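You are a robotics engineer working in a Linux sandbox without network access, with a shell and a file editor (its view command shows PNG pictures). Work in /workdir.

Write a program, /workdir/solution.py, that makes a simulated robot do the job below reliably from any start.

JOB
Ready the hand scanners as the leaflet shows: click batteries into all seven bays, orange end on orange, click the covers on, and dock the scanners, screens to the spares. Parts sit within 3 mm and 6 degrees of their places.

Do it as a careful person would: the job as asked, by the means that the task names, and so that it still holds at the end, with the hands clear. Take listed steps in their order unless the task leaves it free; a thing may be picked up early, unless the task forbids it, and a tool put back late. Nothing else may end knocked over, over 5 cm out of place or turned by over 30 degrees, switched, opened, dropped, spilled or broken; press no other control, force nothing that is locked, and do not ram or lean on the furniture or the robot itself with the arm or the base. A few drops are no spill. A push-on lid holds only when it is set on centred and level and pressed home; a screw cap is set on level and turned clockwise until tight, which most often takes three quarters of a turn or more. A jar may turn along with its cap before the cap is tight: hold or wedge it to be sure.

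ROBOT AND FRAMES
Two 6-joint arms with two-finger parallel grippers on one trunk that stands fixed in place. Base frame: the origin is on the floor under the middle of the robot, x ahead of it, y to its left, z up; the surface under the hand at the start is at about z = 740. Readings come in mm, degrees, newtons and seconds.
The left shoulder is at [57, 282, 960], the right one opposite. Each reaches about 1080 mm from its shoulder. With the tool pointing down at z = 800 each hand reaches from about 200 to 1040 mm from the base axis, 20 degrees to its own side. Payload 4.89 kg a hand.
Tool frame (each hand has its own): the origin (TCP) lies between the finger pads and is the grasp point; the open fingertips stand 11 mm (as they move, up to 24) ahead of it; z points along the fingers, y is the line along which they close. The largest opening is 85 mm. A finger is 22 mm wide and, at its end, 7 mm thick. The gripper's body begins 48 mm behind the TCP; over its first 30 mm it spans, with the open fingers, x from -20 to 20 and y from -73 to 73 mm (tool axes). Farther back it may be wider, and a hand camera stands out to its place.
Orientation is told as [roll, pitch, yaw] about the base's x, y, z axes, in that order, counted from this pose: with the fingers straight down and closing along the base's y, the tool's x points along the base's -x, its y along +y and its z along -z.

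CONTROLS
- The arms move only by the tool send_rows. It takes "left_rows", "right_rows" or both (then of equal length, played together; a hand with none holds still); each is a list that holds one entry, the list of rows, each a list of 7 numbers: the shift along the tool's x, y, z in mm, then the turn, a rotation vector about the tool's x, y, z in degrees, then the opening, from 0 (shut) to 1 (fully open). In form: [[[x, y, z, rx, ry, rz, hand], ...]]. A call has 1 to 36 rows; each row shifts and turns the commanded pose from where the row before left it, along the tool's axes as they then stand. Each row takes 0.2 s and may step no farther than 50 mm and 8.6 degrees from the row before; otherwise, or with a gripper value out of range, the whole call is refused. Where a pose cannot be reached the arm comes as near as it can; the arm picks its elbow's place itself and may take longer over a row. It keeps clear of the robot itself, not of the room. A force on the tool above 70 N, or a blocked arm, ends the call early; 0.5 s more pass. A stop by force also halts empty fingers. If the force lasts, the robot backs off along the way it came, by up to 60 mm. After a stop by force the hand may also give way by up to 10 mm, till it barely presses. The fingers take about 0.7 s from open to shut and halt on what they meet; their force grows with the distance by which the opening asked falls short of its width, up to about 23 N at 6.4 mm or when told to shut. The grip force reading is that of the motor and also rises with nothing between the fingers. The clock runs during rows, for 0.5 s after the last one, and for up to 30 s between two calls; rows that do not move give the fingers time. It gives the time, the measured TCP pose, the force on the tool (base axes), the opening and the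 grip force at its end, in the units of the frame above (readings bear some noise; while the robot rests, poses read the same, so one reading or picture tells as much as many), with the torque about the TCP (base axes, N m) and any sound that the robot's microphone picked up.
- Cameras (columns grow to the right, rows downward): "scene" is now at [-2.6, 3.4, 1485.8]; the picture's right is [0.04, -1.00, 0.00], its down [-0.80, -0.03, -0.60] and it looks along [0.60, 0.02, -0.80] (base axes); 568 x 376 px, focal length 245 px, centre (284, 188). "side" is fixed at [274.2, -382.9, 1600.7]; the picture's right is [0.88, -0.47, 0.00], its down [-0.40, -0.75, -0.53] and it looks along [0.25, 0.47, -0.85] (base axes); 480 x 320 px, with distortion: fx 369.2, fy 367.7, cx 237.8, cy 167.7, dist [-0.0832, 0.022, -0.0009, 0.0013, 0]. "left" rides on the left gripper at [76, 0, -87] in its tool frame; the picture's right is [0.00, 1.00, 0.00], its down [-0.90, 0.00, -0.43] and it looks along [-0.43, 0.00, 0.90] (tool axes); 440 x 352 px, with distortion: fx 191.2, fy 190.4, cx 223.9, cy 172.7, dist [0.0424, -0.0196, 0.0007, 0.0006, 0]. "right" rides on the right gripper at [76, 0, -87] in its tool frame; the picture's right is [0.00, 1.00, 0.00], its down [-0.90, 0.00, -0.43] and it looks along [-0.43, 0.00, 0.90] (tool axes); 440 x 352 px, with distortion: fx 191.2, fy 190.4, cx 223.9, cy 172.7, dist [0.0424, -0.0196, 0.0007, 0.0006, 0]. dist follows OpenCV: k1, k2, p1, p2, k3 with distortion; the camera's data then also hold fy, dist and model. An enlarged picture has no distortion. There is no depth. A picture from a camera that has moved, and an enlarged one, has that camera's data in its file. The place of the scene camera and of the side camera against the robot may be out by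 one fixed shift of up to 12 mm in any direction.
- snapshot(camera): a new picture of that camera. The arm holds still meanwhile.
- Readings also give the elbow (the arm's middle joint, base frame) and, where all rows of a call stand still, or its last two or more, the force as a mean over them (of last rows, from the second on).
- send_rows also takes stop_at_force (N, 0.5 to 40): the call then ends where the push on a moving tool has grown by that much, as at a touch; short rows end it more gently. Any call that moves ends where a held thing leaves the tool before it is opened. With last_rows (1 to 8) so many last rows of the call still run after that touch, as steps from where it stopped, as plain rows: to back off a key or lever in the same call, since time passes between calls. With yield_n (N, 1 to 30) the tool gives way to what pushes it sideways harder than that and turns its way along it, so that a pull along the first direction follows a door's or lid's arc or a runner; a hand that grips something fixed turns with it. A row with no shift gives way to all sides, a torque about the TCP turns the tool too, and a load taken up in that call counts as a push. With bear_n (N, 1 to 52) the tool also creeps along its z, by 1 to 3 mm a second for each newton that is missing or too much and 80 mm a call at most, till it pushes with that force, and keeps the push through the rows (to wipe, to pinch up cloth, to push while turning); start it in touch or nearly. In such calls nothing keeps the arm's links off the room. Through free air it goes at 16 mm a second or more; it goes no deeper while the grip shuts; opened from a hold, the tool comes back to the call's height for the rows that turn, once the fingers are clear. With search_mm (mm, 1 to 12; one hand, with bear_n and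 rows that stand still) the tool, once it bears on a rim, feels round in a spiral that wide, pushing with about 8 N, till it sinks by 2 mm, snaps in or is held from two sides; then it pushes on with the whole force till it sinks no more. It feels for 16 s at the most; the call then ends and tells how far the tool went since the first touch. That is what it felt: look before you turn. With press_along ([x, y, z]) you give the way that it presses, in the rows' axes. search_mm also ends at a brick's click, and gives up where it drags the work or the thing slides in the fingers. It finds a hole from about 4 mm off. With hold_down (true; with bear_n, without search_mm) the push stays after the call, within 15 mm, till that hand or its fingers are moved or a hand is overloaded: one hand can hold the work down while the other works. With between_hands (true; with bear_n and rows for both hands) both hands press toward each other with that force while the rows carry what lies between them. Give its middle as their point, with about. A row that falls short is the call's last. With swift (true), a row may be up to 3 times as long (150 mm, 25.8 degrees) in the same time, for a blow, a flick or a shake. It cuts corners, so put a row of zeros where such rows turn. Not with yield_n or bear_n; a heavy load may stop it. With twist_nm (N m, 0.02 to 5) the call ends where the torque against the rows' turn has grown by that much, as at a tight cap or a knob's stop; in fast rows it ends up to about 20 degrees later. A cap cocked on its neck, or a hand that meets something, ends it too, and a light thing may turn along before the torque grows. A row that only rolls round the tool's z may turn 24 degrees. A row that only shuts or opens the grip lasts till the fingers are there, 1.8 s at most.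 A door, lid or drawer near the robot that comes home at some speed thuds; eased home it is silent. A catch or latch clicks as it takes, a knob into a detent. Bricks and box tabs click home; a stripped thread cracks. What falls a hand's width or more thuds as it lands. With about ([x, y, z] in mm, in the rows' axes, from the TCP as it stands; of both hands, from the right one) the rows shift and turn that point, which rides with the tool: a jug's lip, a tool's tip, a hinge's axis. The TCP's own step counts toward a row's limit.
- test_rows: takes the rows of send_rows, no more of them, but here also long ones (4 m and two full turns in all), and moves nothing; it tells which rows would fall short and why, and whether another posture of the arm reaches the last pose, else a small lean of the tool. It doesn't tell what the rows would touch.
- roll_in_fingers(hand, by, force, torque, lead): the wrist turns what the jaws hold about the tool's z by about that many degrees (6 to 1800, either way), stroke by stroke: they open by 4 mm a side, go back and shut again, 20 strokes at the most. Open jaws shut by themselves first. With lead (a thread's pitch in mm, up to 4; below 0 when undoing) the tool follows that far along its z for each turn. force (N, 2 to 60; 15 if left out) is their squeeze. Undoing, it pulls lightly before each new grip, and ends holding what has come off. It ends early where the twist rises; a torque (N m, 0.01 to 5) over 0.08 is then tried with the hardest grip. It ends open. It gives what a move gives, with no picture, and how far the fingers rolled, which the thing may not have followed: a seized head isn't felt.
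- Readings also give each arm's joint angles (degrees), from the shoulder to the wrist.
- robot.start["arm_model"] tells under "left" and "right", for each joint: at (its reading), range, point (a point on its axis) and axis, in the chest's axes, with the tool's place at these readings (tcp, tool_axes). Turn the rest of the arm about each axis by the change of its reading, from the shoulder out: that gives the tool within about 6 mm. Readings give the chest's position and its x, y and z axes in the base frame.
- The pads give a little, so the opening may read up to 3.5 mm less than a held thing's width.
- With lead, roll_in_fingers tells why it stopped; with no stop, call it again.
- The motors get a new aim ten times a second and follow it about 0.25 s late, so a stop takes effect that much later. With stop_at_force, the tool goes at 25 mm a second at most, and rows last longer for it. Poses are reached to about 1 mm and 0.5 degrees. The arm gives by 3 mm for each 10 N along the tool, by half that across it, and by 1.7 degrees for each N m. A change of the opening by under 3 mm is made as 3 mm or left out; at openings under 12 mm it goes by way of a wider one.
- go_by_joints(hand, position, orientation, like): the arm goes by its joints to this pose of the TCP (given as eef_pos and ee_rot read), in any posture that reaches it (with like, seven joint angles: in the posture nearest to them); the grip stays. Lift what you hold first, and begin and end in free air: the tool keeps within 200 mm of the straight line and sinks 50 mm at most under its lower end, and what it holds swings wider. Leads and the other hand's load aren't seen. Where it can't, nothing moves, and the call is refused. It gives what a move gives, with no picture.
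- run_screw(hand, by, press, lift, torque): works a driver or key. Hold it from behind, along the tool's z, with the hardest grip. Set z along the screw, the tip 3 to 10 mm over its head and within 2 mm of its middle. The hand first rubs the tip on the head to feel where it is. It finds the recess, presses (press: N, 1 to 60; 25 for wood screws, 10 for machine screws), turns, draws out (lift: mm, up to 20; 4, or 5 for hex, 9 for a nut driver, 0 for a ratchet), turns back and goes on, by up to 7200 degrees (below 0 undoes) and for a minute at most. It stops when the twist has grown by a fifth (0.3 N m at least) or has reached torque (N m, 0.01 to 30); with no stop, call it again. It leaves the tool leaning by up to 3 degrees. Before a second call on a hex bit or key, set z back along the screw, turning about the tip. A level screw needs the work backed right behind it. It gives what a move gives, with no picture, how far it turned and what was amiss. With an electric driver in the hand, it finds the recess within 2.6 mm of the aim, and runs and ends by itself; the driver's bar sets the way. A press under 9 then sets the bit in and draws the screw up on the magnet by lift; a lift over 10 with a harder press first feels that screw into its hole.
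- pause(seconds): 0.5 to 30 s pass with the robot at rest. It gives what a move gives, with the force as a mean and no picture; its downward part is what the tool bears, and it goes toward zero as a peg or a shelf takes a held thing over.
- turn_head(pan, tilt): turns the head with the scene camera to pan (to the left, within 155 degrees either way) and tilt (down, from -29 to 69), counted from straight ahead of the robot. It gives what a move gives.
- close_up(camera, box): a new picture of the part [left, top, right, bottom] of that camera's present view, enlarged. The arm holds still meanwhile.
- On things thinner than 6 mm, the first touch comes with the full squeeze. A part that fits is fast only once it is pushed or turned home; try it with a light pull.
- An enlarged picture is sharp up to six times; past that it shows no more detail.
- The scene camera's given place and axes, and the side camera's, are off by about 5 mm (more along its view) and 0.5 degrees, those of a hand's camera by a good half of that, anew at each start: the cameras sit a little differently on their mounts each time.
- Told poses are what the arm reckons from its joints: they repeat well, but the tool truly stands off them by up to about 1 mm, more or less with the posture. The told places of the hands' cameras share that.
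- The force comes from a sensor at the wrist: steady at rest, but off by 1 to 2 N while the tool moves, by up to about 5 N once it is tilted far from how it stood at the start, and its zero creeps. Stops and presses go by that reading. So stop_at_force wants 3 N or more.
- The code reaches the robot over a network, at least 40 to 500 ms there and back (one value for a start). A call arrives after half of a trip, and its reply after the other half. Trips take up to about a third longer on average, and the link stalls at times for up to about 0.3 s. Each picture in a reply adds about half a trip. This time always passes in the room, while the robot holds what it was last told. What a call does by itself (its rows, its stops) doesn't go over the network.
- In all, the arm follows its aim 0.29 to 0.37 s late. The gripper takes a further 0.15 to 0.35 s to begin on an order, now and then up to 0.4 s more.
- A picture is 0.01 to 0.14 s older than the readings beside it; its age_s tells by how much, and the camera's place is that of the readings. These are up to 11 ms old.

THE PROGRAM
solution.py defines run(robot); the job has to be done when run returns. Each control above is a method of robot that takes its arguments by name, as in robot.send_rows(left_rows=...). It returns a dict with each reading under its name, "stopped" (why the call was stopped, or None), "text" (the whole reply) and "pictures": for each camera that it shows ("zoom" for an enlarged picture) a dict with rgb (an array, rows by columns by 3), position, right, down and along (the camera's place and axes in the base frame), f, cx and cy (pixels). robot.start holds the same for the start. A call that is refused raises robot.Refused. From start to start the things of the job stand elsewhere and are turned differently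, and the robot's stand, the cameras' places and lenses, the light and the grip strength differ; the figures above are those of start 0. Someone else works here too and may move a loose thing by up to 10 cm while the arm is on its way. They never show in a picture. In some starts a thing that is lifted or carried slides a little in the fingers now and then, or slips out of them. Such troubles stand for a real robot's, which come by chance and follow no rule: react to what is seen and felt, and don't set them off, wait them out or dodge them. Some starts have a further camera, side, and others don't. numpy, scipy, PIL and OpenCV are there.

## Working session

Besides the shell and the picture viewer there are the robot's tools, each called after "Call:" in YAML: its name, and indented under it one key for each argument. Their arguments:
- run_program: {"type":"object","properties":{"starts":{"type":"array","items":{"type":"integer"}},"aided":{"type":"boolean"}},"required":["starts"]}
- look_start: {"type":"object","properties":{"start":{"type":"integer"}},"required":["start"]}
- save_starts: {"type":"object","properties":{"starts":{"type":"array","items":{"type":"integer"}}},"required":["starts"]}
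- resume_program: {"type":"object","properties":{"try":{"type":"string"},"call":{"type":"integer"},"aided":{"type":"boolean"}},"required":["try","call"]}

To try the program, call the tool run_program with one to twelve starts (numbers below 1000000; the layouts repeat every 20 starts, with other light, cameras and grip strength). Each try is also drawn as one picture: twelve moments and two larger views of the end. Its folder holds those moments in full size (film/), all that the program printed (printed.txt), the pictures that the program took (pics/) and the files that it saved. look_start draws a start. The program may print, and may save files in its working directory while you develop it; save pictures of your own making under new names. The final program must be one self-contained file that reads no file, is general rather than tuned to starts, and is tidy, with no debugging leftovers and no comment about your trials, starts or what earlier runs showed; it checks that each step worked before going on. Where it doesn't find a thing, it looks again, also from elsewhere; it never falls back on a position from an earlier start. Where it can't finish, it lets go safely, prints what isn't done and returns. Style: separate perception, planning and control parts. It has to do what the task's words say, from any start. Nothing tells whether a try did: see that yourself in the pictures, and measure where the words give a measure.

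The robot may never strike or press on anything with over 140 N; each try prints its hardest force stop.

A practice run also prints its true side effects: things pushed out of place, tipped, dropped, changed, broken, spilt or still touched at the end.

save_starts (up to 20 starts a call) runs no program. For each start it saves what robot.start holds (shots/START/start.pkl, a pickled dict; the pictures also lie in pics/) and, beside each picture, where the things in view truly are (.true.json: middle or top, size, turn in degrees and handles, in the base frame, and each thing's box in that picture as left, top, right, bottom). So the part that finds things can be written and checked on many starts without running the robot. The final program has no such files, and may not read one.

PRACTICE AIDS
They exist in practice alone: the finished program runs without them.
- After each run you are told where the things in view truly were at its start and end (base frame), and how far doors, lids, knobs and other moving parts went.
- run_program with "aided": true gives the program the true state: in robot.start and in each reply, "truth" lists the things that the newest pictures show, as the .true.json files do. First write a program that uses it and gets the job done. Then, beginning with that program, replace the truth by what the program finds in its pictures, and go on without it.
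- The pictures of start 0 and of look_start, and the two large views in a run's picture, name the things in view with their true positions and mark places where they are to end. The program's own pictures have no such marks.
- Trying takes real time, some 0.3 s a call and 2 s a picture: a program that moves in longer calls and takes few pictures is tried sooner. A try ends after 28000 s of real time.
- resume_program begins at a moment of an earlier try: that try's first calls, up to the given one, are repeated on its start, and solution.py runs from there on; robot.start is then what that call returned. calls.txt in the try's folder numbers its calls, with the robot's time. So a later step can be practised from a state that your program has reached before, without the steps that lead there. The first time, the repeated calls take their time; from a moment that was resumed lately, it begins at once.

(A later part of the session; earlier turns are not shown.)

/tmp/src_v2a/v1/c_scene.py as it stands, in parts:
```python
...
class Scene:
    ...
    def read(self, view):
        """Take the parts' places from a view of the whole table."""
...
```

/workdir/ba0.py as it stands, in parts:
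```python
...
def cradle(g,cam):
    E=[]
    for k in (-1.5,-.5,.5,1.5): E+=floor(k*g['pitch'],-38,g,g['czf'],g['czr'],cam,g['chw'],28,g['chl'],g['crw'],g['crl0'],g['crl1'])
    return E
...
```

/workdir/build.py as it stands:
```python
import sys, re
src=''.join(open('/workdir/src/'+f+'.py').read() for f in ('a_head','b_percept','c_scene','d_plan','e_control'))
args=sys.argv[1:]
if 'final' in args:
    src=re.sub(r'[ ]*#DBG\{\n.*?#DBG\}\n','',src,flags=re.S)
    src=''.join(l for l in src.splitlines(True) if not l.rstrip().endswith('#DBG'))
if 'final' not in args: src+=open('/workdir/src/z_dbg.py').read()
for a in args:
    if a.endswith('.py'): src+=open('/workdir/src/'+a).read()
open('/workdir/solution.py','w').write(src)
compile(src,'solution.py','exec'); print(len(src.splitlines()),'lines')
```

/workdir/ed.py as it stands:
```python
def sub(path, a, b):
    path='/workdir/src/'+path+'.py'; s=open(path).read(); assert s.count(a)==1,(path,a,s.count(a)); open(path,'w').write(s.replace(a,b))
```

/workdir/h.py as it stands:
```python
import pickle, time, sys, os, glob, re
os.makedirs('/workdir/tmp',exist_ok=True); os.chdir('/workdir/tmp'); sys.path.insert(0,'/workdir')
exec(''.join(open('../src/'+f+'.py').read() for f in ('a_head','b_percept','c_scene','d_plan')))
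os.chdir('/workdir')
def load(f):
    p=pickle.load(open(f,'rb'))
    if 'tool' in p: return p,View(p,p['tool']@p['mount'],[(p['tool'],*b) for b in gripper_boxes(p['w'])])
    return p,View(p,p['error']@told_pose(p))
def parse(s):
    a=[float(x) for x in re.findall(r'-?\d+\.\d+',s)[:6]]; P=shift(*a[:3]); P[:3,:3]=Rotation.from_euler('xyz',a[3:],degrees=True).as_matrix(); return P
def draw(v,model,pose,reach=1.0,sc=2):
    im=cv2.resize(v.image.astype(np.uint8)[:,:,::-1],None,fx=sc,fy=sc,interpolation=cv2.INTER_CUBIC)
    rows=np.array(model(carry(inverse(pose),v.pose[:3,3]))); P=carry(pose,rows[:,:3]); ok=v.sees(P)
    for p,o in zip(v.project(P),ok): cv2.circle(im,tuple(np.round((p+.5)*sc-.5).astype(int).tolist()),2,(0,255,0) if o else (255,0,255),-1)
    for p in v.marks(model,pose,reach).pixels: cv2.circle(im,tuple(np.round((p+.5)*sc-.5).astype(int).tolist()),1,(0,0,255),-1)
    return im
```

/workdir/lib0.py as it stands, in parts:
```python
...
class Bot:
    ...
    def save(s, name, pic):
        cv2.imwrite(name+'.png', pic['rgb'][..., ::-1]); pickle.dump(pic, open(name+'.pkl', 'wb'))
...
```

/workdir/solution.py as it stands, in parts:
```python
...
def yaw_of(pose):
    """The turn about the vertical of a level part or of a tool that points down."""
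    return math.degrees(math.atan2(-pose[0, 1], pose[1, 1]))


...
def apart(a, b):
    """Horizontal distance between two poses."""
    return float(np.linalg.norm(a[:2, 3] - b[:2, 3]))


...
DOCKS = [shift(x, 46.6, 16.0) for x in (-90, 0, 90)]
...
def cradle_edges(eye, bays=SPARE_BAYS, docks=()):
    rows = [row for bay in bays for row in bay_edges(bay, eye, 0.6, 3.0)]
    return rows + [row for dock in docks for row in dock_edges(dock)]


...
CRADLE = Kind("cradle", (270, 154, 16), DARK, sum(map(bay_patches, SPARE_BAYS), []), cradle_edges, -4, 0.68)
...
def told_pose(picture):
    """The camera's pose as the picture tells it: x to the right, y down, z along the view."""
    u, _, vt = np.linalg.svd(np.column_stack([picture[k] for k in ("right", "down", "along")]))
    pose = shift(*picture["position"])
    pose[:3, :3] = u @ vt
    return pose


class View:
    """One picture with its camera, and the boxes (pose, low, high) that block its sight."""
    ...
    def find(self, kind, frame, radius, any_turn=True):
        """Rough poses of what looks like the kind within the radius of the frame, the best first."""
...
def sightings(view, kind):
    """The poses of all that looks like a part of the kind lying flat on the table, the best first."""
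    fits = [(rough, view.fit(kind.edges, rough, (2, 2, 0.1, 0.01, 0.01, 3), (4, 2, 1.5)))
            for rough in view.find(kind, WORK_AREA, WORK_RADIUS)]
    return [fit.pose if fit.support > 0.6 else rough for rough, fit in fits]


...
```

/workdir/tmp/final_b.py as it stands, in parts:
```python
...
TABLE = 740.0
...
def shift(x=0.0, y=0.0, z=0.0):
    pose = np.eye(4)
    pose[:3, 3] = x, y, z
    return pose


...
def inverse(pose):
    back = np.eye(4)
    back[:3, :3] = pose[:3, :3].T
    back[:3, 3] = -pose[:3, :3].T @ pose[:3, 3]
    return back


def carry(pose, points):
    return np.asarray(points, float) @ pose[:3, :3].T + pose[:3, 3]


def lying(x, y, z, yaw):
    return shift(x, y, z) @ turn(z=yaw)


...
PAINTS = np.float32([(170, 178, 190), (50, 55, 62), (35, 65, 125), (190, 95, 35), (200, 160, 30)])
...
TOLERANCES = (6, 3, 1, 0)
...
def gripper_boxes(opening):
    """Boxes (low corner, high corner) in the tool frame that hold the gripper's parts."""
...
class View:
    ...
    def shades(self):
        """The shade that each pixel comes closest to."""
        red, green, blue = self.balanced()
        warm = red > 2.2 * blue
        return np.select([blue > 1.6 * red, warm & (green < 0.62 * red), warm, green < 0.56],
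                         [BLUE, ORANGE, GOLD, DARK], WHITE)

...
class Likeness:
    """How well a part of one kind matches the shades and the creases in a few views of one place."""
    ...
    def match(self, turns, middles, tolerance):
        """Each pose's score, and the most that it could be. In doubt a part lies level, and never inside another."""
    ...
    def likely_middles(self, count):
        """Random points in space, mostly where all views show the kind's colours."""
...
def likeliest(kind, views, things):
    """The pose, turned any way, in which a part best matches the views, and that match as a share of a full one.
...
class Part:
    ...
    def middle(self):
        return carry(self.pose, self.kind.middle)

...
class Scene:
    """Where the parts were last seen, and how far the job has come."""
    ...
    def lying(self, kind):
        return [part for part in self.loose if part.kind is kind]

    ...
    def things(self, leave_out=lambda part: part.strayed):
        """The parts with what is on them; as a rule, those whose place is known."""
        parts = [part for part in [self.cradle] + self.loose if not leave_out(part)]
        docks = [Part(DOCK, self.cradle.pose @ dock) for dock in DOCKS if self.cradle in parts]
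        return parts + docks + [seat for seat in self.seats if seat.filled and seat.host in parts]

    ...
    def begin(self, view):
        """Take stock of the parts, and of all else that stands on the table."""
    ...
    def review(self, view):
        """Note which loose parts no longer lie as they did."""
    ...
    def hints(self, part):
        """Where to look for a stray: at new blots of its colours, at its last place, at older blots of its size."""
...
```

View /workdir/tmp/ends028.png

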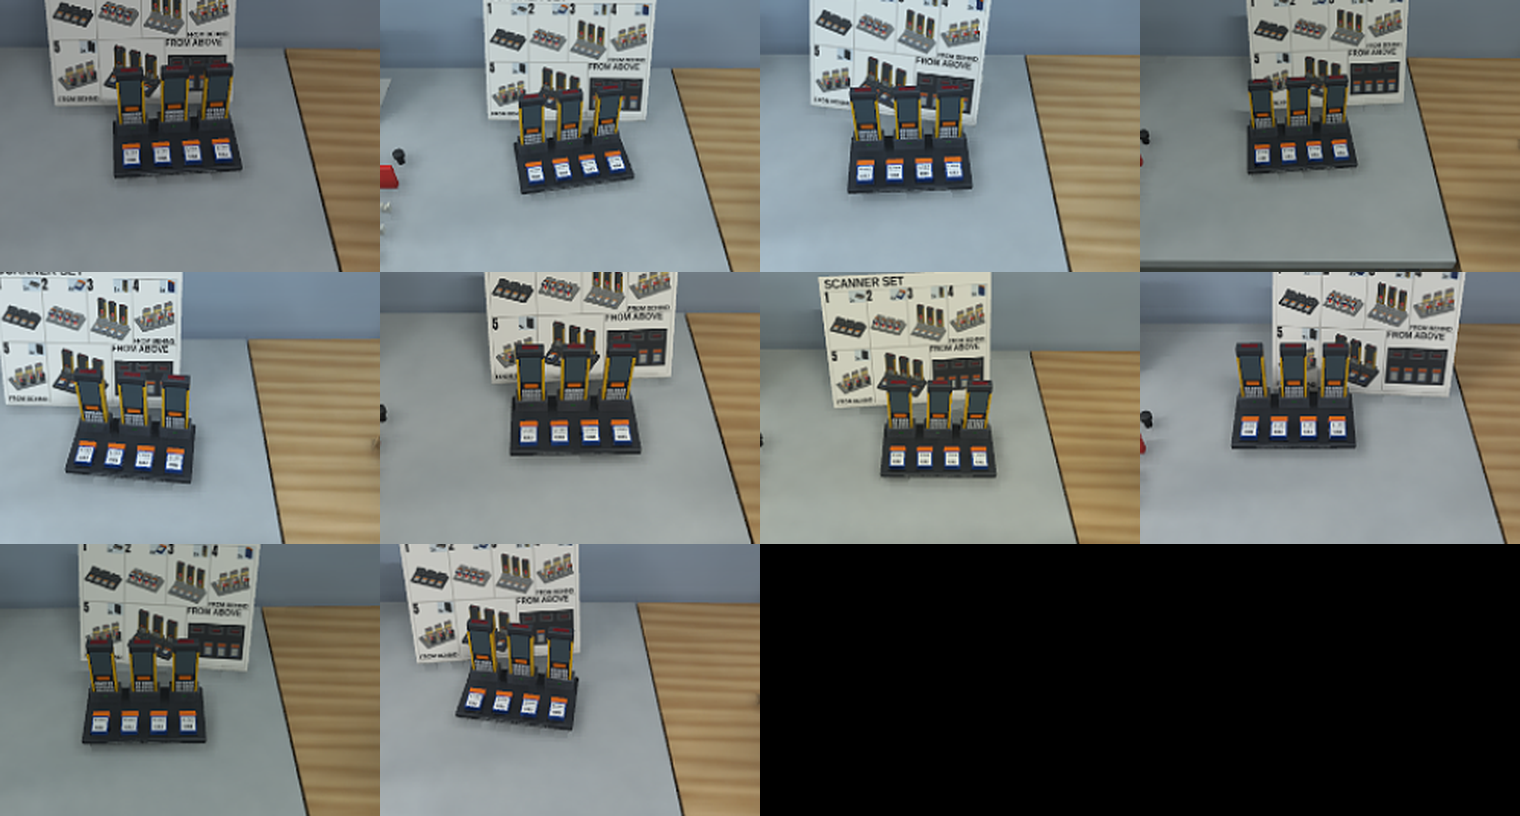

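```bash
cd /workdir && cat rp.py; ls runs/028_start89/pics | grep png | head -40 | tr '\n' ' '; cat runs/028_start89/pics/013_zoom.json | head -50
```

```text
exec(open('h.py').read())
import json
log=print
R='runs/024_start65/pics/'
names=sorted(f[:-4] for f in os.listdir(R) if f.endswith('zoom.png'))
def pic(n):
    p=json.load(open(R+n+'.json')); p['rgb']=cv2.imread(R+n+'.png')[...,::-1].copy(); return p
def overview(k):
    t=[pic(n) for n in names[k:k+6]]
    return dict(t[0],rgb=np.vstack([np.hstack([x['rgb'] for x in t[:3]]),np.hstack([x['rgb'] for x in t[3:]])]))
if __name__=='__main__':
    p=overview(0); sc=Scene(); log=lambda *a:None; sc.begin(View(p,told_pose(p))); log=print
    print(fmt(sc.cradle.pose),[fmt(q.pose) for q in sc.lying(SCANNER)])
    for k in (6,10):
        vs=[View(q,told_pose(q)) for q in map(pic,names[k:k+4])]
        e,c=calibrate(vs,sc.cradle.pose); print(fmt(c)); print('error',fmt(sc.correct(c)),[fmt(q.pose) for q in sc.lying(SCANNER)])
000_left.png 000_right.png 000_scene.png 000_side.png 005_zoom.png 006_zoom.png 007_zoom.png 008_zoom.png 009_zoom.png 010_zoom.png 013_zoom.png 015_zoom.png 018_zoom.png 020_zoom.png 027_zoom.png 028_zoom.png 029_zoom.png 030_zoom.png 031_zoom.png 032_zoom.png 035_zoom.png 037_zoom.png 039_zoom.png 042_zoom.png 044_zoom.png 046_zoom.png 049_zoom.png 051_zoom.png 053_zoom.png 056_zoom.png 058_zoom.png 060_zoom.png 064_zoom.png 067_zoom.png 069_zoom.png 071_zoom.png 078_zoom.png 079_zoom.png 080_zoom.png 081_zoom.png {"position": [660.1, -107.7, 928.6], "right": [-0.9648, 0.2631, -0.0028], "down": [0.253, 0.9301, 0.2666], "along": [0.0727, 0.2565, -0.9638], "f": 270.0, "cx": 220.1, "cy": 175.7, "age_s": 0.035}
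```

```bash
cd /workdir && python3 - <<'E'
from PIL import Image
import glob
fs=sorted(glob.glob('runs/028_start89/pics/*_zoom.png'))
print([f[-12:-9] for f in fs[:40]])
M=Image.new('RGB',(440*4,352*2))
for k,f in enumerate(fs[6:10]): M.paste(Image.open(f).convert('RGB').resize((440,352)),(440*k,0))
# second calibration
idx=[i for i,f in enumerate(fs)]
import json
later=[f for f in fs[10:40]]
print([(f[-12:-9],[round(v) for v in json.load(open(f[:-3]+'json'))['position']]) for f in fs[6:36]])
M.save('tmp/c89.png')
E
```

```text
['005', '006', '007', '008', '009', '010', '013', '015', '018', '020', '027', '028', '029', '030', '031', '032', '035', '037', '039', '042', '044', '046', '049', '051', '053', '056', '058', '060', '064', '067', '069', '071', '078', '079', '080', '081', '082', '083', '086', '088']
[('013', [660, -108, 929]), ('015', [572, -62, 968]), ('018', [655, -61, 935]), ('020', [660, -14, 930]), ('027', [0, 0, 1489]), ('028', [0, 0, 1489]), ('029', [0, 0, 1489]), ('030', [0, 0, 1489]), ('031', [0, 0, 1489]), ('032', [0, 0, 1489]), ('035', [690, 60, 1031]), ('037', [563, -60, 1032]), ('039', [687, -180, 1032]), ('042', [696, 55, 1032]), ('044', [570, -64, 1032]), ('046', [696, -185, 1032]), ('049', [536, 28, 1033]), ('051', [410, -93, 1031]), ('053', [536, -212, 1031]), ('056', [549, -49, 1032]), ('058', [425, -169, 1034]), ('060', [550, -289, 1032]), ('064', [638, -108, 931]), ('067', [549, -61, 967]), ('069', [634, -61, 935]), ('071', [638, -15, 930]), ('078', [0, 0, 1489]), ('079', [0, 0, 1489]), ('080', [0, 0, 1489]), ('081', [0, 0, 1489])]
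```

View /workdir/tmp/c89.png

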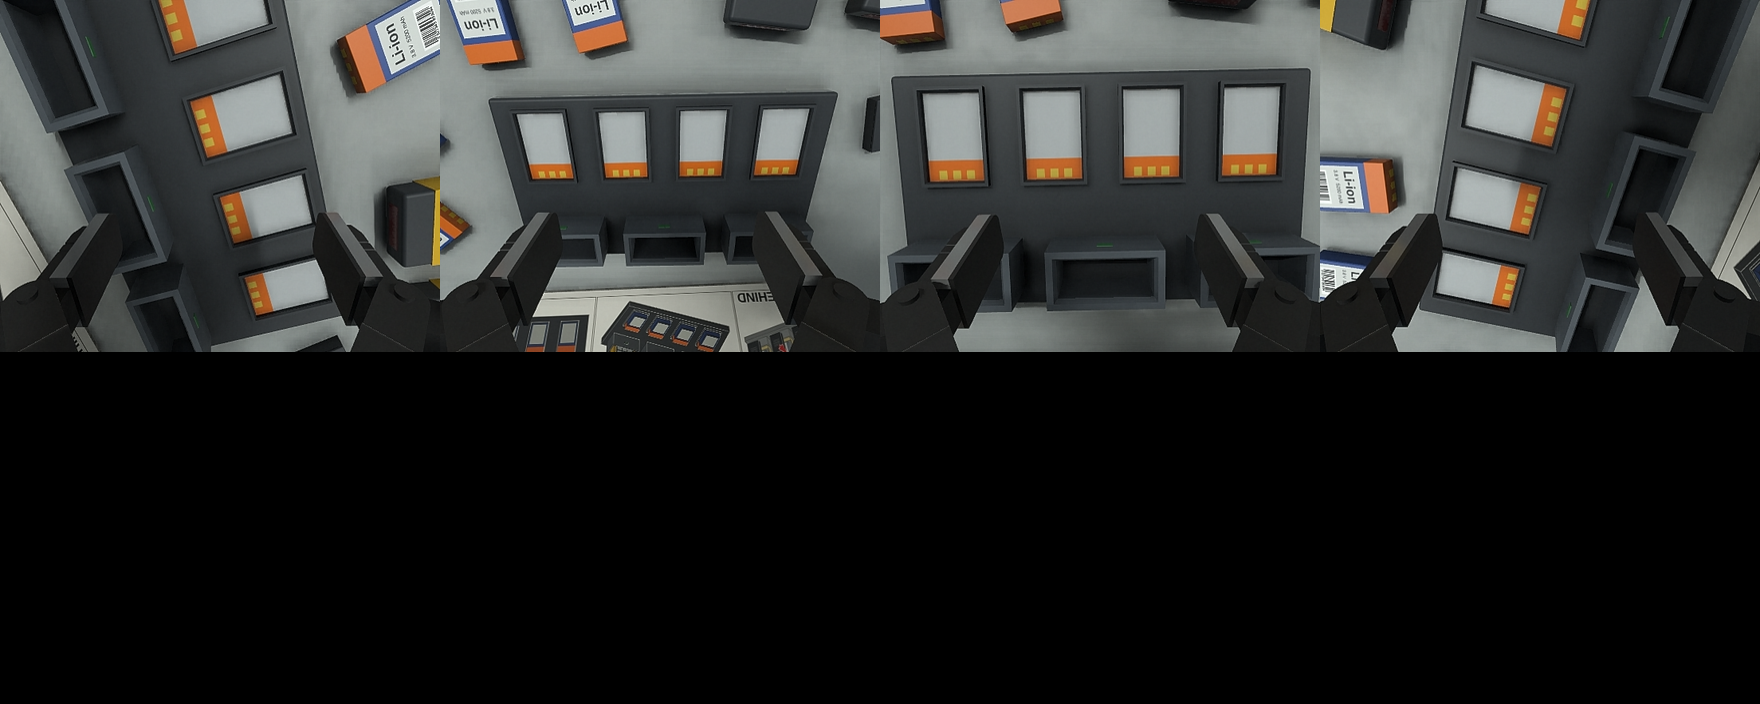

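```bash
cd /workdir && cat > rp2.py <<'E'
import os,sys,json,glob
exec(open('solution.py').read())
def fmt(p): return f"({p[0,3]:.1f},{p[1,3]:.1f},{yaw_of(p):.1f})"
def load(R):
    names=sorted(f[:-4] for f in os.listdir(R) if f.endswith('zoom.png'))
    def pic(n):
        p=json.load(open(R+n+'.json')); p['rgb']=cv2.imread(R+n+'.png')[...,::-1].copy(); return p
    return names,pic
def overview(names,pic,k):
    t=[pic(n) for n in names[k:k+6]]
    return dict(t[0],rgb=np.vstack([np.hstack([x['rgb'] for x in t[:3]]),np.hstack([x['rgb'] for x in t[3:]])]))
if __name__=='__main__':
  for d in sys.argv[2:]:
    names,pic=load(d+'/pics/')
    p=overview(names,pic,0); v=View(p,told_pose(p)); cradle=sightings(v,CRADLE)[0]
    out=[]
    for q in map(pic,names[6:10]):
        if q['position'][2]>1400: continue
        view=View(q,told_pose(q))
        rough=view.find(CRADLE,cradle,float(sys.argv[1]),any_turn=False)
        fit=view.fit(cradle_edges,(rough or [cradle])[0],(8,8,6,1,1,3),(6,4,2,1,0.7))
        dk=view.fit(lambda eye: cradle_edges(eye, (), DOCKS), fit.pose, np.repeat((1, 0.1), 3), (1,)).support
        out.append(f"n{len(rough)} d{apart(fit.pose,cradle):.0f} {fit.support:.2f}/{dk:.2f}")
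    print(d[-7:],fmt(cradle),' | '.join(out))
E
python3 rp2.py 25 runs/027_start* runs/028_start*; echo; python3 rp2.py 36 runs/027_start74 runs/028_start89 runs/028_start91
```

```text
start74 (702.8,-1.6,-97.8) n0 d2 0.08/0.00 | n0 d3 0.10/0.04 | n0 d3 0.08/0.00 | n0 d0 0.10/0.00
start75 (797.8,-57.4,-91.4) n1 d6 1.00/0.83 | n1 d4 1.00/0.61 | n1 d6 1.00/0.74
start76 (722.7,-105.3,-92.5) n1 d12 1.00/0.83 | n1 d11 1.00/0.58 | n1 d10 1.00/0.63 | n1 d13 1.00/0.84
start77 (647.3,-75.6,-89.1) n1 d17 1.00/0.68 | n1 d13 1.00/0.58 | n1 d14 0.96/0.61 | n1 d9 1.00/0.56
start78 (677.0,41.0,-90.0) n1 d18 0.97/0.90 | n1 d15 1.00/0.59 | n1 d16 0.97/0.60 | n1 d18 0.98/0.85
start79 (657.8,-75.5,-92.5) n1 d9 1.00/0.73 | n1 d6 1.00/0.63 | n1 d7 1.00/0.60 | n1 d6 1.00/0.86
start80 (658.4,108.7,-96.0) n1 d19 0.99/0.85 | n1 d17 1.00/0.57 | n1 d17 1.00/0.58 | n1 d18 0.96/0.90
start81 (727.4,-41.8,-78.0) n1 d22 0.91/0.87 | n1 d23 0.99/0.60 | n1 d24 0.95/0.62 | n1 d18 0.95/0.72
start82 (696.9,-6.8,-83.4) n1 d7 1.00/0.85 | n1 d6 1.00/0.63 | n1 d6 0.98/0.54 | n1 d6 1.00/0.63
start83 (724.1,50.2,-82.6) n1 d10 1.00/0.91 | n1 d8 1.00/0.62 | n1 d8 1.00/0.59 | n1 d9 1.00/0.76
start84 (732.5,-17.9,-85.5) n1 d9 1.00/0.82 | n1 d10 1.00/0.59 | n1 d10 1.00/0.64 | n1 d12 1.00/0.80
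start85 (703.2,-61.9,-80.2) n1 d6 0.99/0.81 | n1 d6 0.99/0.56 | n1 d7 0.92/0.67 | n1 d7 1.00/0.61
start86 (688.0,37.8,-87.4) n1 d9 0.99/0.90 | n1 d9 1.00/0.57 | n1 d10 1.00/0.57 | n1 d12 1.00/0.74
start87 (755.7,18.1,-84.0) n1 d16 0.99/0.91 | n1 d16 1.00/0.60 | n1 d17 1.00/0.59 | n1 d14 1.00/0.89
start88 (651.6,74.1,-96.0) n1 d9 0.99/0.77 | n1 d10 1.00/0.60 | n1 d8 0.99/0.60 | n1 d9 1.00/0.85
start89 (711.0,-61.0,-90.0) n1 d23 0.98/0.92 | n1 d29 1.00/0.65 | n1 d27 0.76/0.43 | n1 d27 1.00/0.87
start90 (647.4,-28.1,-90.4) n1 d8 1.00/0.79 | n1 d8 1.00/0.60 | n1 d8 1.00/0.63 | n1 d9 1.00/0.82
start91 (689.0,-31.0,-90.0) n0 d8 0.16/0.15 | n0 d1 0.15/0.10 | n0 d4 0.13/0.07 | n0 d3 0.06/0.00
start92 (667.2,49.2,-89.4) n1 d12 1.00/0.69 | n1 d10 1.00/0.63 | n1 d9 0.97/0.50 | n1 d10 1.00/0.61
start93 (720.3,66.0,-96.0) n1 d15 0.98/0.76 | n1 d13 1.00/0.63 | n1 d13 0.99/0.59 | n1 d11 0.96/0.85

start74 (702.8,-1.6,-97.8) n0 d2 0.08/0.00 | n0 d3 0.10/0.04 | n0 d3 0.08/0.00 | n0 d0 0.10/0.00
start89 (711.0,-61.0,-90.0) n1 d23 0.98/0.92 | n1 d29 1.00/0.66 | n1 d28 1.00/0.68 | n1 d27 1.00/0.87
start91 (689.0,-31.0,-90.0) n0 d8 0.16/0.15 | n1 d30 0.77/0.29 | n1 d30 0.71/0.48 | n0 d3 0.06/0.00
```

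```bash
cd /workdir && python3 - <<'E'
s=open('rp2.py').read()
s=s.replace("view=View(q,told_pose(q))","M=shift(76,0,-87); M[:3,:3]=np.array([[0,1,0],[-.903,0,-.43],[-.43,0,.903]]).T; tool=told_pose(q)@inverse(M); view=View(q,told_pose(q),[(tool,*b) for b in gripper_boxes(85)])")
open('rp2.py','w').write(s)
E
python3 rp2.py 25 runs/027_start* runs/028_start* runs/024_start*; echo; python3 rp2.py 30 runs/028_start89 runs/028_start91 runs/027_start81
```

```text
start74 (702.8,-1.6,-97.8) n0 d2 0.08/0.00 | n0 d5 0.10/0.07 | n0 d5 0.10/0.00 | n0 d0 0.10/0.00
start75 (797.8,-57.4,-91.4) n1 d6 1.00/0.98 | n1 d4 1.00/0.86 | n1 d6 1.00/0.89
start76 (722.7,-105.3,-92.5) n1 d12 1.00/0.95 | n1 d11 1.00/0.83 | n1 d10 1.00/0.90 | n1 d13 1.00/0.90
start77 (647.3,-75.6,-89.1) n1 d17 1.00/1.00 | n1 d13 1.00/0.73 | n1 d14 1.00/1.00 | n1 d9 1.00/0.78
start78 (677.0,41.0,-90.0) n1 d18 0.97/0.93 | n1 d15 1.00/0.78 | n1 d16 0.97/0.83 | n1 d18 0.98/0.95
start79 (657.8,-75.5,-92.5) n1 d9 1.00/0.95 | n1 d6 1.00/0.90 | n1 d7 1.00/0.88 | n1 d6 1.00/0.94
start80 (658.4,108.7,-96.0) n1 d19 0.99/0.93 | n1 d17 1.00/0.77 | n1 d17 1.00/0.91 | n1 d18 1.00/0.93
start81 (727.4,-41.8,-78.0) n1 d22 0.96/0.89 | n1 d23 0.99/0.70 | n1 d24 0.95/0.94 | n1 d18 0.95/0.95
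start82 (696.9,-6.8,-83.4) n1 d7 1.00/0.95 | n1 d6 1.00/0.86 | n1 d6 1.00/0.97 | n1 d6 1.00/0.85
start83 (724.1,50.2,-82.6) n1 d10 1.00/0.96 | n1 d8 1.00/0.84 | n1 d8 1.00/0.93 | n1 d9 1.00/0.96
start84 (732.5,-17.9,-85.5) n1 d9 1.00/0.95 | n1 d10 1.00/0.85 | n1 d10 1.00/0.89 | n1 d12 1.00/0.97
start85 (703.2,-61.9,-80.2) n1 d6 0.99/0.94 | n1 d6 1.00/0.69 | n1 d7 1.00/0.87 | n1 d7 1.00/0.86
start86 (688.0,37.8,-87.4) n1 d9 0.99/0.97 | n1 d9 1.00/0.82 | n1 d10 1.00/0.88 | n1 d12 1.00/0.88
start87 (755.7,18.1,-84.0) n1 d16 1.00/0.99 | n1 d16 1.00/0.85 | n1 d17 1.00/0.88 | n1 d14 1.00/0.99
start88 (651.6,74.1,-96.0) n1 d9 0.99/0.95 | n1 d10 1.00/0.84 | n1 d8 0.99/0.95 | n1 d9 1.00/0.89
start89 (711.0,-61.0,-90.0) n1 d23 1.00/0.96 | n1 d29 1.00/0.90 | n1 d27 0.76/0.60 | n1 d27 1.00/0.93
start90 (647.4,-28.1,-90.4) n1 d8 1.00/0.95 | n1 d8 1.00/0.84 | n1 d8 1.00/0.89 | n1 d9 1.00/0.91
start91 (689.0,-31.0,-90.0) n0 d8 0.16/0.08 | n0 d1 0.15/0.12 | n0 d0 0.09/0.00 | n0 d3 0.06/0.00
start92 (667.2,49.2,-89.4) n1 d12 1.00/0.98 | n1 d10 1.00/0.84 | n1 d9 1.00/0.96 | n1 d10 1.00/0.91
start93 (720.3,66.0,-96.0) n1 d15 0.98/0.94 | n1 d13 1.00/0.78 | n1 d13 0.99/0.90 | n1 d11 1.00/0.86
start64 (729.0,-27.7,-85.8) n1 d5 1.00/0.97 | n1 d5 1.00/0.84 | n1 d5 1.00/0.95 | n1 d2 1.00/0.84
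start65 (719.4,-61.9,-78.0) n1 d21 1.00/0.95 | n1 d16 0.99/0.77 | n1 d16 0.99/0.86 | n1 d15 1.00/0.96
start66 (688.3,50.4,-86.7) n1 d16 0.96/0.97 | n1 d19 1.00/0.73 | n1 d17 0.97/1.00 | n1 d14 0.98/0.95
start67 (741.5,9.5,-84.8) n1 d1 1.00/0.97 | n1 d1 1.00/0.73 | n1 d1 1.00/0.92 | n1 d2 1.00/0.90
start68 (643.9,68.6,-95.6) n1 d10 0.96/0.95 | n1 d9 1.00/0.74 | n1 d9 0.96/0.84 | n1 d8 0.95/0.89
start69 (693.0,-61.0,-90.0) n1 d9 0.97/0.97 | n1 d6 1.00/0.75 | n1 d6 0.98/0.94 | n1 d5 0.97/0.95
start70 (649.6,-37.0,-89.7) n1 d12 1.00/0.97 | n1 d12 1.00/0.82 | n1 d10 0.99/0.87 | n1 d10 1.00/0.95
start71 (686.8,-23.4,-89.9) n1 d12 1.00/0.97 | n1 d11 1.00/0.85 | n1 d13 1.00/0.85 | n1 d10 1.00/0.93
start72 (681.0,46.5,-89.9) n0 d5 0.23/0.00 | n0 d2 0.14/0.00 | n0 d6 0.17/0.00 | n0 d5 0.23/0.00
start73 (723.6,59.6,-96.0) n1 d13 1.00/0.98 | n1 d13 1.00/0.79 | n1 d16 1.00/0.87 | n1 d19 1.00/0.88

start89 (711.0,-61.0,-90.0) n1 d23 1.00/0.97 | n1 d29 1.00/0.90 | n1 d28 1.00/0.94 | n1 d27 1.00/0.93
start91 (689.0,-31.0,-90.0) n0 d8 0.16/0.08 | n1 d30 0.87/0.39 | n1 d30 0.87/0.00 | n0 d3 0.06/0.00
start81 (727.4,-41.8,-78.0) n1 d22 0.96/0.89 | n1 d23 0.99/0.70 | n1 d24 0.95/0.94 | n1 d18 0.95/0.95
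```

```bash
cd /workdir && cat > rp3.py <<'E'
import sys; a=sys.argv; sys.argv=a[:1]
__name__='x'; exec(open('rp2.py').read())
M=shift(76,0,-87); M[:3,:3]=np.array([[0,1,0],[-.903,0,-.43],[-.43,0,.903]]).T
def hv(q): return View(q,told_pose(q),[(told_pose(q)@inverse(M),*b) for b in gripper_boxes(85)])
for d in a[1:]:
    names,pic=load(d+'/pics/')
    sc=Scene(); p=overview(names,pic,0); sc.begin(View(p,told_pose(p)))
    sc.cradle.strayed=True
    p=overview(names,pic,10); sc.review(View(p,told_pose(p)))
    print(d,fmt(sc.cradle.pose),'hints',[np.round(h[:2]).tolist() for h in sc.hints(sc.cradle)],'strays',[q.kind.name for q in sc.loose if q.strayed])
    k=16
    while abs(pic(names[k])['position'][2]-1032)<6:
        vs=[hv(pic(n)) for n in names[k:k+3]]
        print('  ',names[k],[ (round(s,2),fmt(q),round(q[2,3]),round(q[2,2],2)) for s,q in (likeliest(CRADLE,vs,sc.things()) for _ in range(3))])
        k+=3
E
time python3 rp3.py runs/028_start89 runs/028_start91 runs/027_start74 runs/024_start72
```

```text
runs/028_start89 (711.0,-61.0,-90.0) hints [[709.0, -60.0], [556.0, -93.0], [570.0, -170.0], [503.0, -9.0]] strays []
   035_zoom [(np.float64(0.78), '(689.4,-55.6,-89.2)', 736, np.float64(1.0)), (np.float64(0.78), '(689.9,-56.0,-89.2)', 737, np.float64(1.0)), (np.float64(0.65), '(689.4,-59.1,-90.9)', 746, np.float64(1.0))]
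   042_zoom [(np.float64(-0.05), '(656.2,49.7,172.5)', 969, np.float64(-0.55)), (np.float64(-0.05), '(684.2,45.0,-7.0)', 964, np.float64(-0.38)), (np.float64(-0.07), '(662.9,70.2,-31.5)', 929, np.float64(-0.65))]
   049_zoom [(np.float64(-0.04), '(557.3,36.4,-15.8)', 932, np.float64(-0.82)), (np.float64(-0.04), '(543.9,11.8,168.9)', 960, np.float64(-0.82)), (np.float64(0.01), '(580.4,-49.2,-13.9)', 858, np.float64(-0.86))]
   056_zoom [(np.float64(0.59), '(689.9,-57.2,-89.5)', 743, np.float64(1.0)), (np.float64(0.57), '(689.3,-57.4,-89.3)', 744, np.float64(1.0)), (np.float64(0.58), '(689.0,-60.1,-89.2)', 746, np.float64(1.0))]
runs/028_start91 (689.0,-31.0,-90.0) hints [[729.0, 27.0], [348.0, -39.0], [346.0, -104.0], [689.0, -31.0], [505.0, 22.0], [474.0, -66.0], [902.0, 33.0]] strays []
   035_zoom [(np.float64(0.76), '(718.2,33.2,-89.4)', 741, np.float64(1.0)), (np.float64(0.77), '(718.7,32.5,-89.3)', 746, np.float64(1.0)), (np.float64(0.77), '(718.3,33.0,-89.6)', 739, np.float64(1.0))]
runs/027_start74 (702.8,-1.6,-97.8) hints [[740.0, -41.0], [345.0, -23.0], [335.0, -122.0], [703.0, -2.0], [780.0, -6.0], [514.0, 7.0], [946.0, -28.0]] strays []
   035_zoom [(np.float64(0.78), '(734.2,-33.4,-98.7)', 744, np.float64(1.0)), (np.float64(0.81), '(734.4,-33.7,-99.0)', 744, np.float64(1.0)), (np.float64(0.81), '(734.2,-33.9,-99.0)', 744, np.float64(1.0))]
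runs/024_start72 (681.0,46.5,-89.9) hints [[734.0, 88.0], [335.0, 178.0], [336.0, 317.0], [681.0, 47.0], [940.0, 24.0], [939.0, 135.0], [922.0, -135.0]] strays []
   035_zoom [(np.float64(0.76), '(732.6,89.5,-92.1)', 743, np.float64(1.0)), (np.float64(0.82), '(732.5,89.7,-92.4)', 743, np.float64(1.0)), (np.float64(0.78), '(732.3,89.7,-92.2)', 744, np.float64(1.0))]
real	3m53.332s
user	6m36.716s
sys	0m5.193s
```

```bash
cd /workdir && cat > rp4.py <<'E'
import sys; a=sys.argv; sys.argv=a[:1]
src=open('rp3.py').read().split('for d in a[1:]')[0].split('\n',1)[1]; exec(src)
names,pic=load('runs/028_start89/pics/')
sc=Scene(); p=overview(names,pic,0); sc.begin(View(p,told_pose(p))); sc.cradle.strayed=True
p=overview(names,pic,10); sc.review(View(p,told_pose(p)))
rows=[]
for k in (16,19):
    vs=[hv(pic(n)) for n in names[k:k+3]]
    L=Likeness(CRADLE,vs,sc.things(),np.random.default_rng(0))
    true=lying(689.5,-56,740,-89.2)
    for tol in TOLERANCES:
        t,m=L.match(Rotation.from_matrix(true[None,:3,:3]),carry(true,CRADLE.middle)[None],tol); print(names[k],tol,t.round(),m.round(),[v.lens[0,0] for v in vs])
    print(np.percentile(L.likely_middles(2000),(10,50,90),axis=0).round())
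    rows.append(np.hstack([v.image for v in vs]+[PAINTS[vs[1].shades()]]))
cv2.imwrite('tmp/s89.png',np.uint8(np.vstack(rows))[...,::-1])
E
python3 rp4.py
```

```text
035_zoom 6 [545.] [553.] [np.float64(264.6), np.float64(267.9), np.float64(266.2)]
035_zoom 3 [537.] [553.] [np.float64(264.6), np.float64(267.9), np.float64(266.2)]
035_zoom 1 [488.] [553.] [np.float64(264.6), np.float64(267.9), np.float64(266.2)]
035_zoom 0 [406.] [553.] [np.float64(264.6), np.float64(267.9), np.float64(266.2)]
[[ 637. -158.  752.]
 [ 708.  -58.  784.]
 [ 850.   34.  825.]]
042_zoom 6 [565.] [556.] [np.float64(264.6), np.float64(269.4), np.float64(266.2)]
042_zoom 3 [551.] [555.] [np.float64(264.6), np.float64(269.4), np.float64(266.2)]
042_zoom 1 [497.] [555.] [np.float64(264.6), np.float64(269.4), np.float64(266.2)]
042_zoom 0 [411.] [555.] [np.float64(264.6), np.float64(269.4), np.float64(266.2)]
[[ 611. -152.  753.]
 [ 702.  -55.  787.]
 [ 843.   32.  827.]]
```

View /workdir/tmp/s89.png

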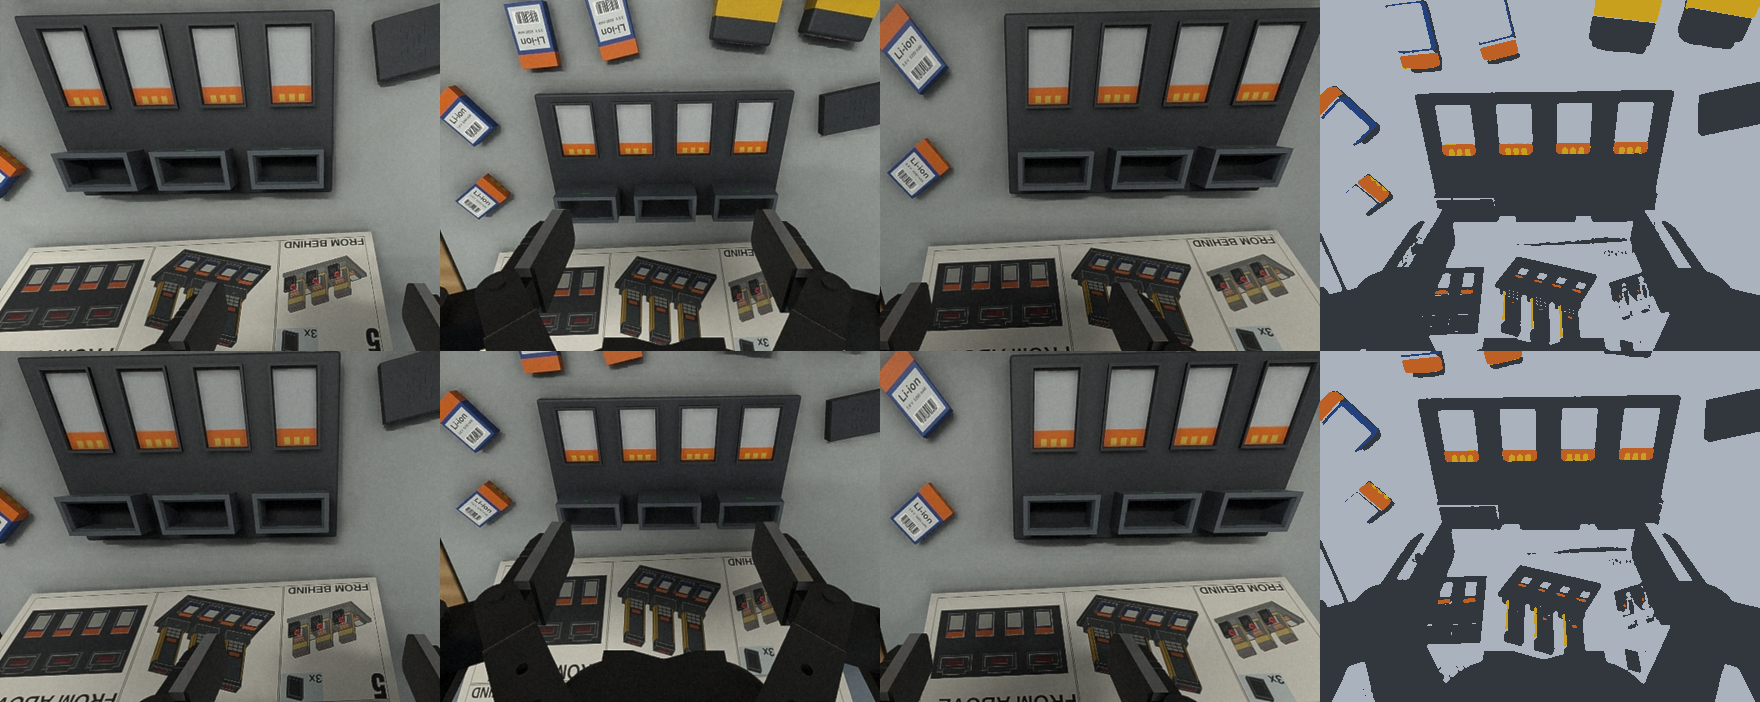

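```bash
cd /workdir && PYTHONPATH=. python3 - <<'E'
from ed import sub
sub('b_percept','''        turns, middles = Rotation.from_quat(random.normal(size=(4 * count, 4))), likeness.likely_middles(4 * count)
''','''        quaternions, middles = random.normal(size=(4 * count, 4)), likeness.likely_middles(4 * count)
        if kind is CRADLE:
            quaternions[:, :2], middles[:, 2] = 0, TABLE + kind.middle[2]
        turns, free = Rotation.from_quat(quaternions), (1, 1, 0, 0, 0, 1) if kind is CRADLE else 1
''')
sub('b_percept','''steps = random.normal(0, step, (count, 6)) * random.random((count, 1))''','''steps = random.normal(0, step, (count, 6)) * random.random((count, 1)) * free''')
sub('b_percept','''    the last begins away from the place that the others found.
''','''    the last begins away from the place that the others found. The cradle always stands level.
''')
sub('b_percept','view.find(CRADLE, cradle, 25, any_turn=False) or [cradle]','view.find(CRADLE, cradle, 30, any_turn=False) or [cradle]')
E
python3 build.py final && diff tmp/final_b.py solution.py; awk 'length>120' solution.py; sed -i 's/(round(s,2),/(round(float(s),2),/; s/round(q\[2,2\],2))/round(float(q[2,2]),2))/' rp3.py; time python3 rp3.py runs/028_start89 runs/028_start91 runs/027_start74 runs/024_start72
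```

```text
1664 lines
564c564
<         rough = view.find(CRADLE, cradle, 25, any_turn=False) or [cradle]
---
>         rough = view.find(CRADLE, cradle, 30, any_turn=False) or [cradle]
645c645
<     the last begins away from the place that the others found.
---
>     the last begins away from the place that the others found. The cradle always stands level.
648c648,651
<         turns, middles = Rotation.from_quat(random.normal(size=(4 * count, 4))), likeness.likely_middles(4 * count)
---
>         quaternions, middles = random.normal(size=(4 * count, 4)), likeness.likely_middles(4 * count)
>         if kind is CRADLE:
>             quaternions[:, :2], middles[:, 2] = 0, TABLE + kind.middle[2]
>         turns, free = Rotation.from_quat(quaternions), (1, 1, 0, 0, 0, 1) if kind is CRADLE else 1
653c656
<             steps = random.normal(0, step, (count, 6)) * random.random((count, 1))
---
>             steps = random.normal(0, step, (count, 6)) * random.random((count, 1)) * free
runs/028_start89 (711.0,-61.0,-90.0) hints [[709.0, -60.0], [556.0, -93.0], [570.0, -170.0], [503.0, -9.0]] strays []
   035_zoom [(0.73, '(690.4,-55.9,-89.0)', 740, 1.0), (0.75, '(690.2,-55.7,-89.1)', 740, 1.0), (0.75, '(690.4,-55.8,-89.0)', 740, 1.0)]
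   042_zoom [(0.75, '(689.6,-55.1,-88.8)', 740, 1.0), (0.74, '(689.9,-56.1,-89.0)', 740, 1.0), (0.77, '(688.1,-56.6,-89.9)', 740, 1.0)]
   049_zoom [(0.64, '(690.8,-56.4,-89.3)', 740, 1.0), (0.6, '(690.4,-56.2,-89.3)', 740, 1.0), (0.65, '(690.3,-56.5,-89.2)', 740, 1.0)]
   056_zoom [(0.57, '(689.8,-57.5,-88.9)', 740, 1.0), (0.59, '(689.9,-57.4,-88.6)', 740, 1.0), (0.63, '(689.8,-56.3,-88.8)', 740, 1.0)]
runs/028_start91 (689.0,-31.0,-90.0) hints [[729.0, 27.0], [348.0, -39.0], [346.0, -104.0], [689.0, -31.0], [505.0, 22.0], [474.0, -66.0], [902.0, 33.0]] strays []
   035_zoom [(0.59, '(718.0,32.7,-89.7)', 756, -1.0), (0.79, '(718.1,33.5,-89.5)', 740, 1.0), (0.77, '(718.0,33.6,-89.7)', 740, 1.0)]
runs/027_start74 (702.8,-1.6,-97.8) hints [[740.0, -41.0], [345.0, -23.0], [335.0, -122.0], [703.0, -2.0], [780.0, -6.0], [514.0, 7.0], [946.0, -28.0]] strays []
   035_zoom [(0.78, '(734.0,-33.5,-99.0)', 740, 1.0), (0.76, '(733.9,-33.3,-99.0)', 740, 1.0), (0.77, '(733.9,-33.8,-98.7)', 740, 1.0)]
runs/024_start72 (681.0,46.5,-89.9) hints [[734.0, 88.0], [335.0, 178.0], [336.0, 317.0], [681.0, 47.0], [940.0, 24.0], [939.0, 135.0], [922.0, -135.0]] strays []
   035_zoom [(0.81, '(733.2,91.2,-92.3)', 740, 1.0), (0.81, '(733.3,91.1,-92.0)', 740, 1.0), (0.79, '(733.1,90.3,-92.2)', 740, 1.0)]
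real	3m39.510s
user	6m13.869s
sys	0m4.877s
```

```bash
cd /workdir && PYTHONPATH=. python3 - <<'E'
from ed import sub
sub('b_percept','''        turns, free = Rotation.from_quat(quaternions), (1, 1, 0, 0, 0, 1) if kind is CRADLE else 1
''','''        turns = Rotation.from_quat(quaternions)
''')
sub('b_percept','''np.pi * np.eye(20, 3)[random.integers(20, size=count)])''','''np.pi * np.eye(20, 3)[random.integers(20, size=count)] * free[3:])''')
sub('b_percept','''    random = np.random.default_rng()
    likeness = Likeness(''','''    random = np.random.default_rng()
    free = np.array([1, 1, 0, 0, 0, 1]) if kind is CRADLE else np.ones(6)
    likeness = Likeness(''')
E
python3 build.py final && sed -n 640,672p solution.py; awk 'length>120' solution.py; grep -n "DBG\|pickle\|open(" solution.py; cp solution.py tmp/final_c.py; time python3 rp3.py runs/028_start89 runs/028_start91 runs/027_start74 runs/024_start72 | cut -c1-170
```

```text
1665 lines

def likeliest(kind, views, things):
    """The pose, turned any way, in which a part best matches the views, and that match as a share of a full one.

    Random poses are bred toward a good match, at first with much tolerance. Of the three broods
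    the last begins away from the place that the others found. The cradle always stands level.
    """
    def breed(shunned=math.inf, count=640):
        quaternions, middles = random.normal(size=(4 * count, 4)), likeness.likely_middles(4 * count)
        if kind is CRADLE:
            quaternions[:, :2], middles[:, 2] = 0, TABLE + kind.middle[2]
        turns = Rotation.from_quat(quaternions)
        for step, tolerance in zip(np.geomspace(kind.size[1] / 5, 0.5, 28), np.repeat(TOLERANCES, 7)):
            scores = likeness.match(turns, middles, tolerance)[0]
            scores[np.linalg.norm(middles - shunned, axis=1) < 25 * (tolerance > 1)] = -math.inf
            parents = np.repeat(np.argsort(-scores)[:count // 8], 8)
            steps = random.normal(0, step, (count, 6)) * random.random((count, 1)) * free
            flips = Rotation.from_rotvec(np.pi * np.eye(20, 3)[random.integers(20, size=count)] * free[3:])
            turns = turns[parents] * flips * Rotation.from_rotvec(steps[:, 3:] * 3 / kind.size[[1, 0, 1]])
            middles = middles[parents] + steps[:, :3]
        totals, most = likeness.match(turns, middles, TOLERANCES[-1])
        best = totals.argmax()
        pose = shift(*middles[best]) @ turn(*turns[best].as_rotvec(degrees=True)) @ shift(*-kind.middle)
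        return totals[best], totals[best] / most[best], pose

    random = np.random.default_rng()
    free = np.array([1, 1, 0, 0, 0, 1]) if kind is CRADLE else np.ones(6)
    likeness = Likeness(kind, views, things, random)
    best = max(breed(), breed(), key=lambda brood: brood[0])
    return max(best, breed(carry(best[2], kind.middle)), key=lambda brood: brood[0])[1:]


# ======================================================================================
runs/028_start89 (711.0,-61.0,-90.0) hints [[709.0, -60.0], [556.0, -93.0], [570.0, -170.0], [503.0, -9.0]] strays []
   035_zoom [(0.74, '(690.5,-55.8,-89.0)', 740, 1.0), (0.77, '(690.5,-55.8,-89.0)', 740, 1.0), (0.74, '(690.5,-55.9,-89.0)', 740, 1.0)]
   042_zoom [(0.73, '(689.0,-55.8,-89.2)', 740, 1.0), (0.72, '(689.4,-55.2,-88.7)', 740, 1.0), (0.76, '(689.6,-55.3,-88.8)', 740, 1.0)]
   049_zoom [(0.63, '(690.4,-56.3,-89.3)', 740, 1.0), (0.62, '(690.5,-56.3,-89.2)', 740, 1.0), (0.66, '(690.3,-56.3,-89.4)', 740, 1.0)]
   056_zoom [(0.57, '(689.2,-57.3,-89.8)', 740, 1.0), (0.57, '(689.5,-57.5,-89.0)', 740, 1.0), (0.59, '(690.4,-55.9,-89.2)', 740, 1.0)]
runs/028_start91 (689.0,-31.0,-90.0) hints [[729.0, 27.0], [348.0, -39.0], [346.0, -104.0], [689.0, -31.0], [505.0, 22.0], [474.0, -66.0], [902.0, 33.0]] strays []
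   035_zoom [(0.76, '(718.1,32.6,-89.5)', 740, 1.0), (0.76, '(718.0,32.5,-89.6)', 740, 1.0), (0.79, '(718.0,33.5,-89.6)', 740, 1.0)]
runs/027_start74 (702.8,-1.6,-97.8) hints [[740.0, -41.0], [345.0, -23.0], [335.0, -122.0], [703.0, -2.0], [780.0, -6.0], [514.0, 7.0], [946.0, -28.0]] strays []
   035_zoom [(0.79, '(733.8,-33.2,-98.7)', 740, 1.0), (0.79, '(734.6,-33.3,-98.8)', 740, 1.0), (0.76, '(734.1,-33.6,-99.0)', 740, 1.0)]
runs/024_start72 (681.0,46.5,-89.9) hints [[734.0, 88.0], [335.0, 178.0], [336.0, 317.0], [681.0, 47.0], [940.0, 24.0], [939.0, 135.0], [922.0, -135.0]] strays []
   035_zoom [(0.8, '(733.3,90.7,-92.0)', 740, 1.0), (0.8, '(733.3,92.1,-92.0)', 740, 1.0), (0.77, '(733.0,90.6,-92.1)', 740, 1.0)]
real	3m19.538s
user	5m40.627s
sys	0m4.640s
```

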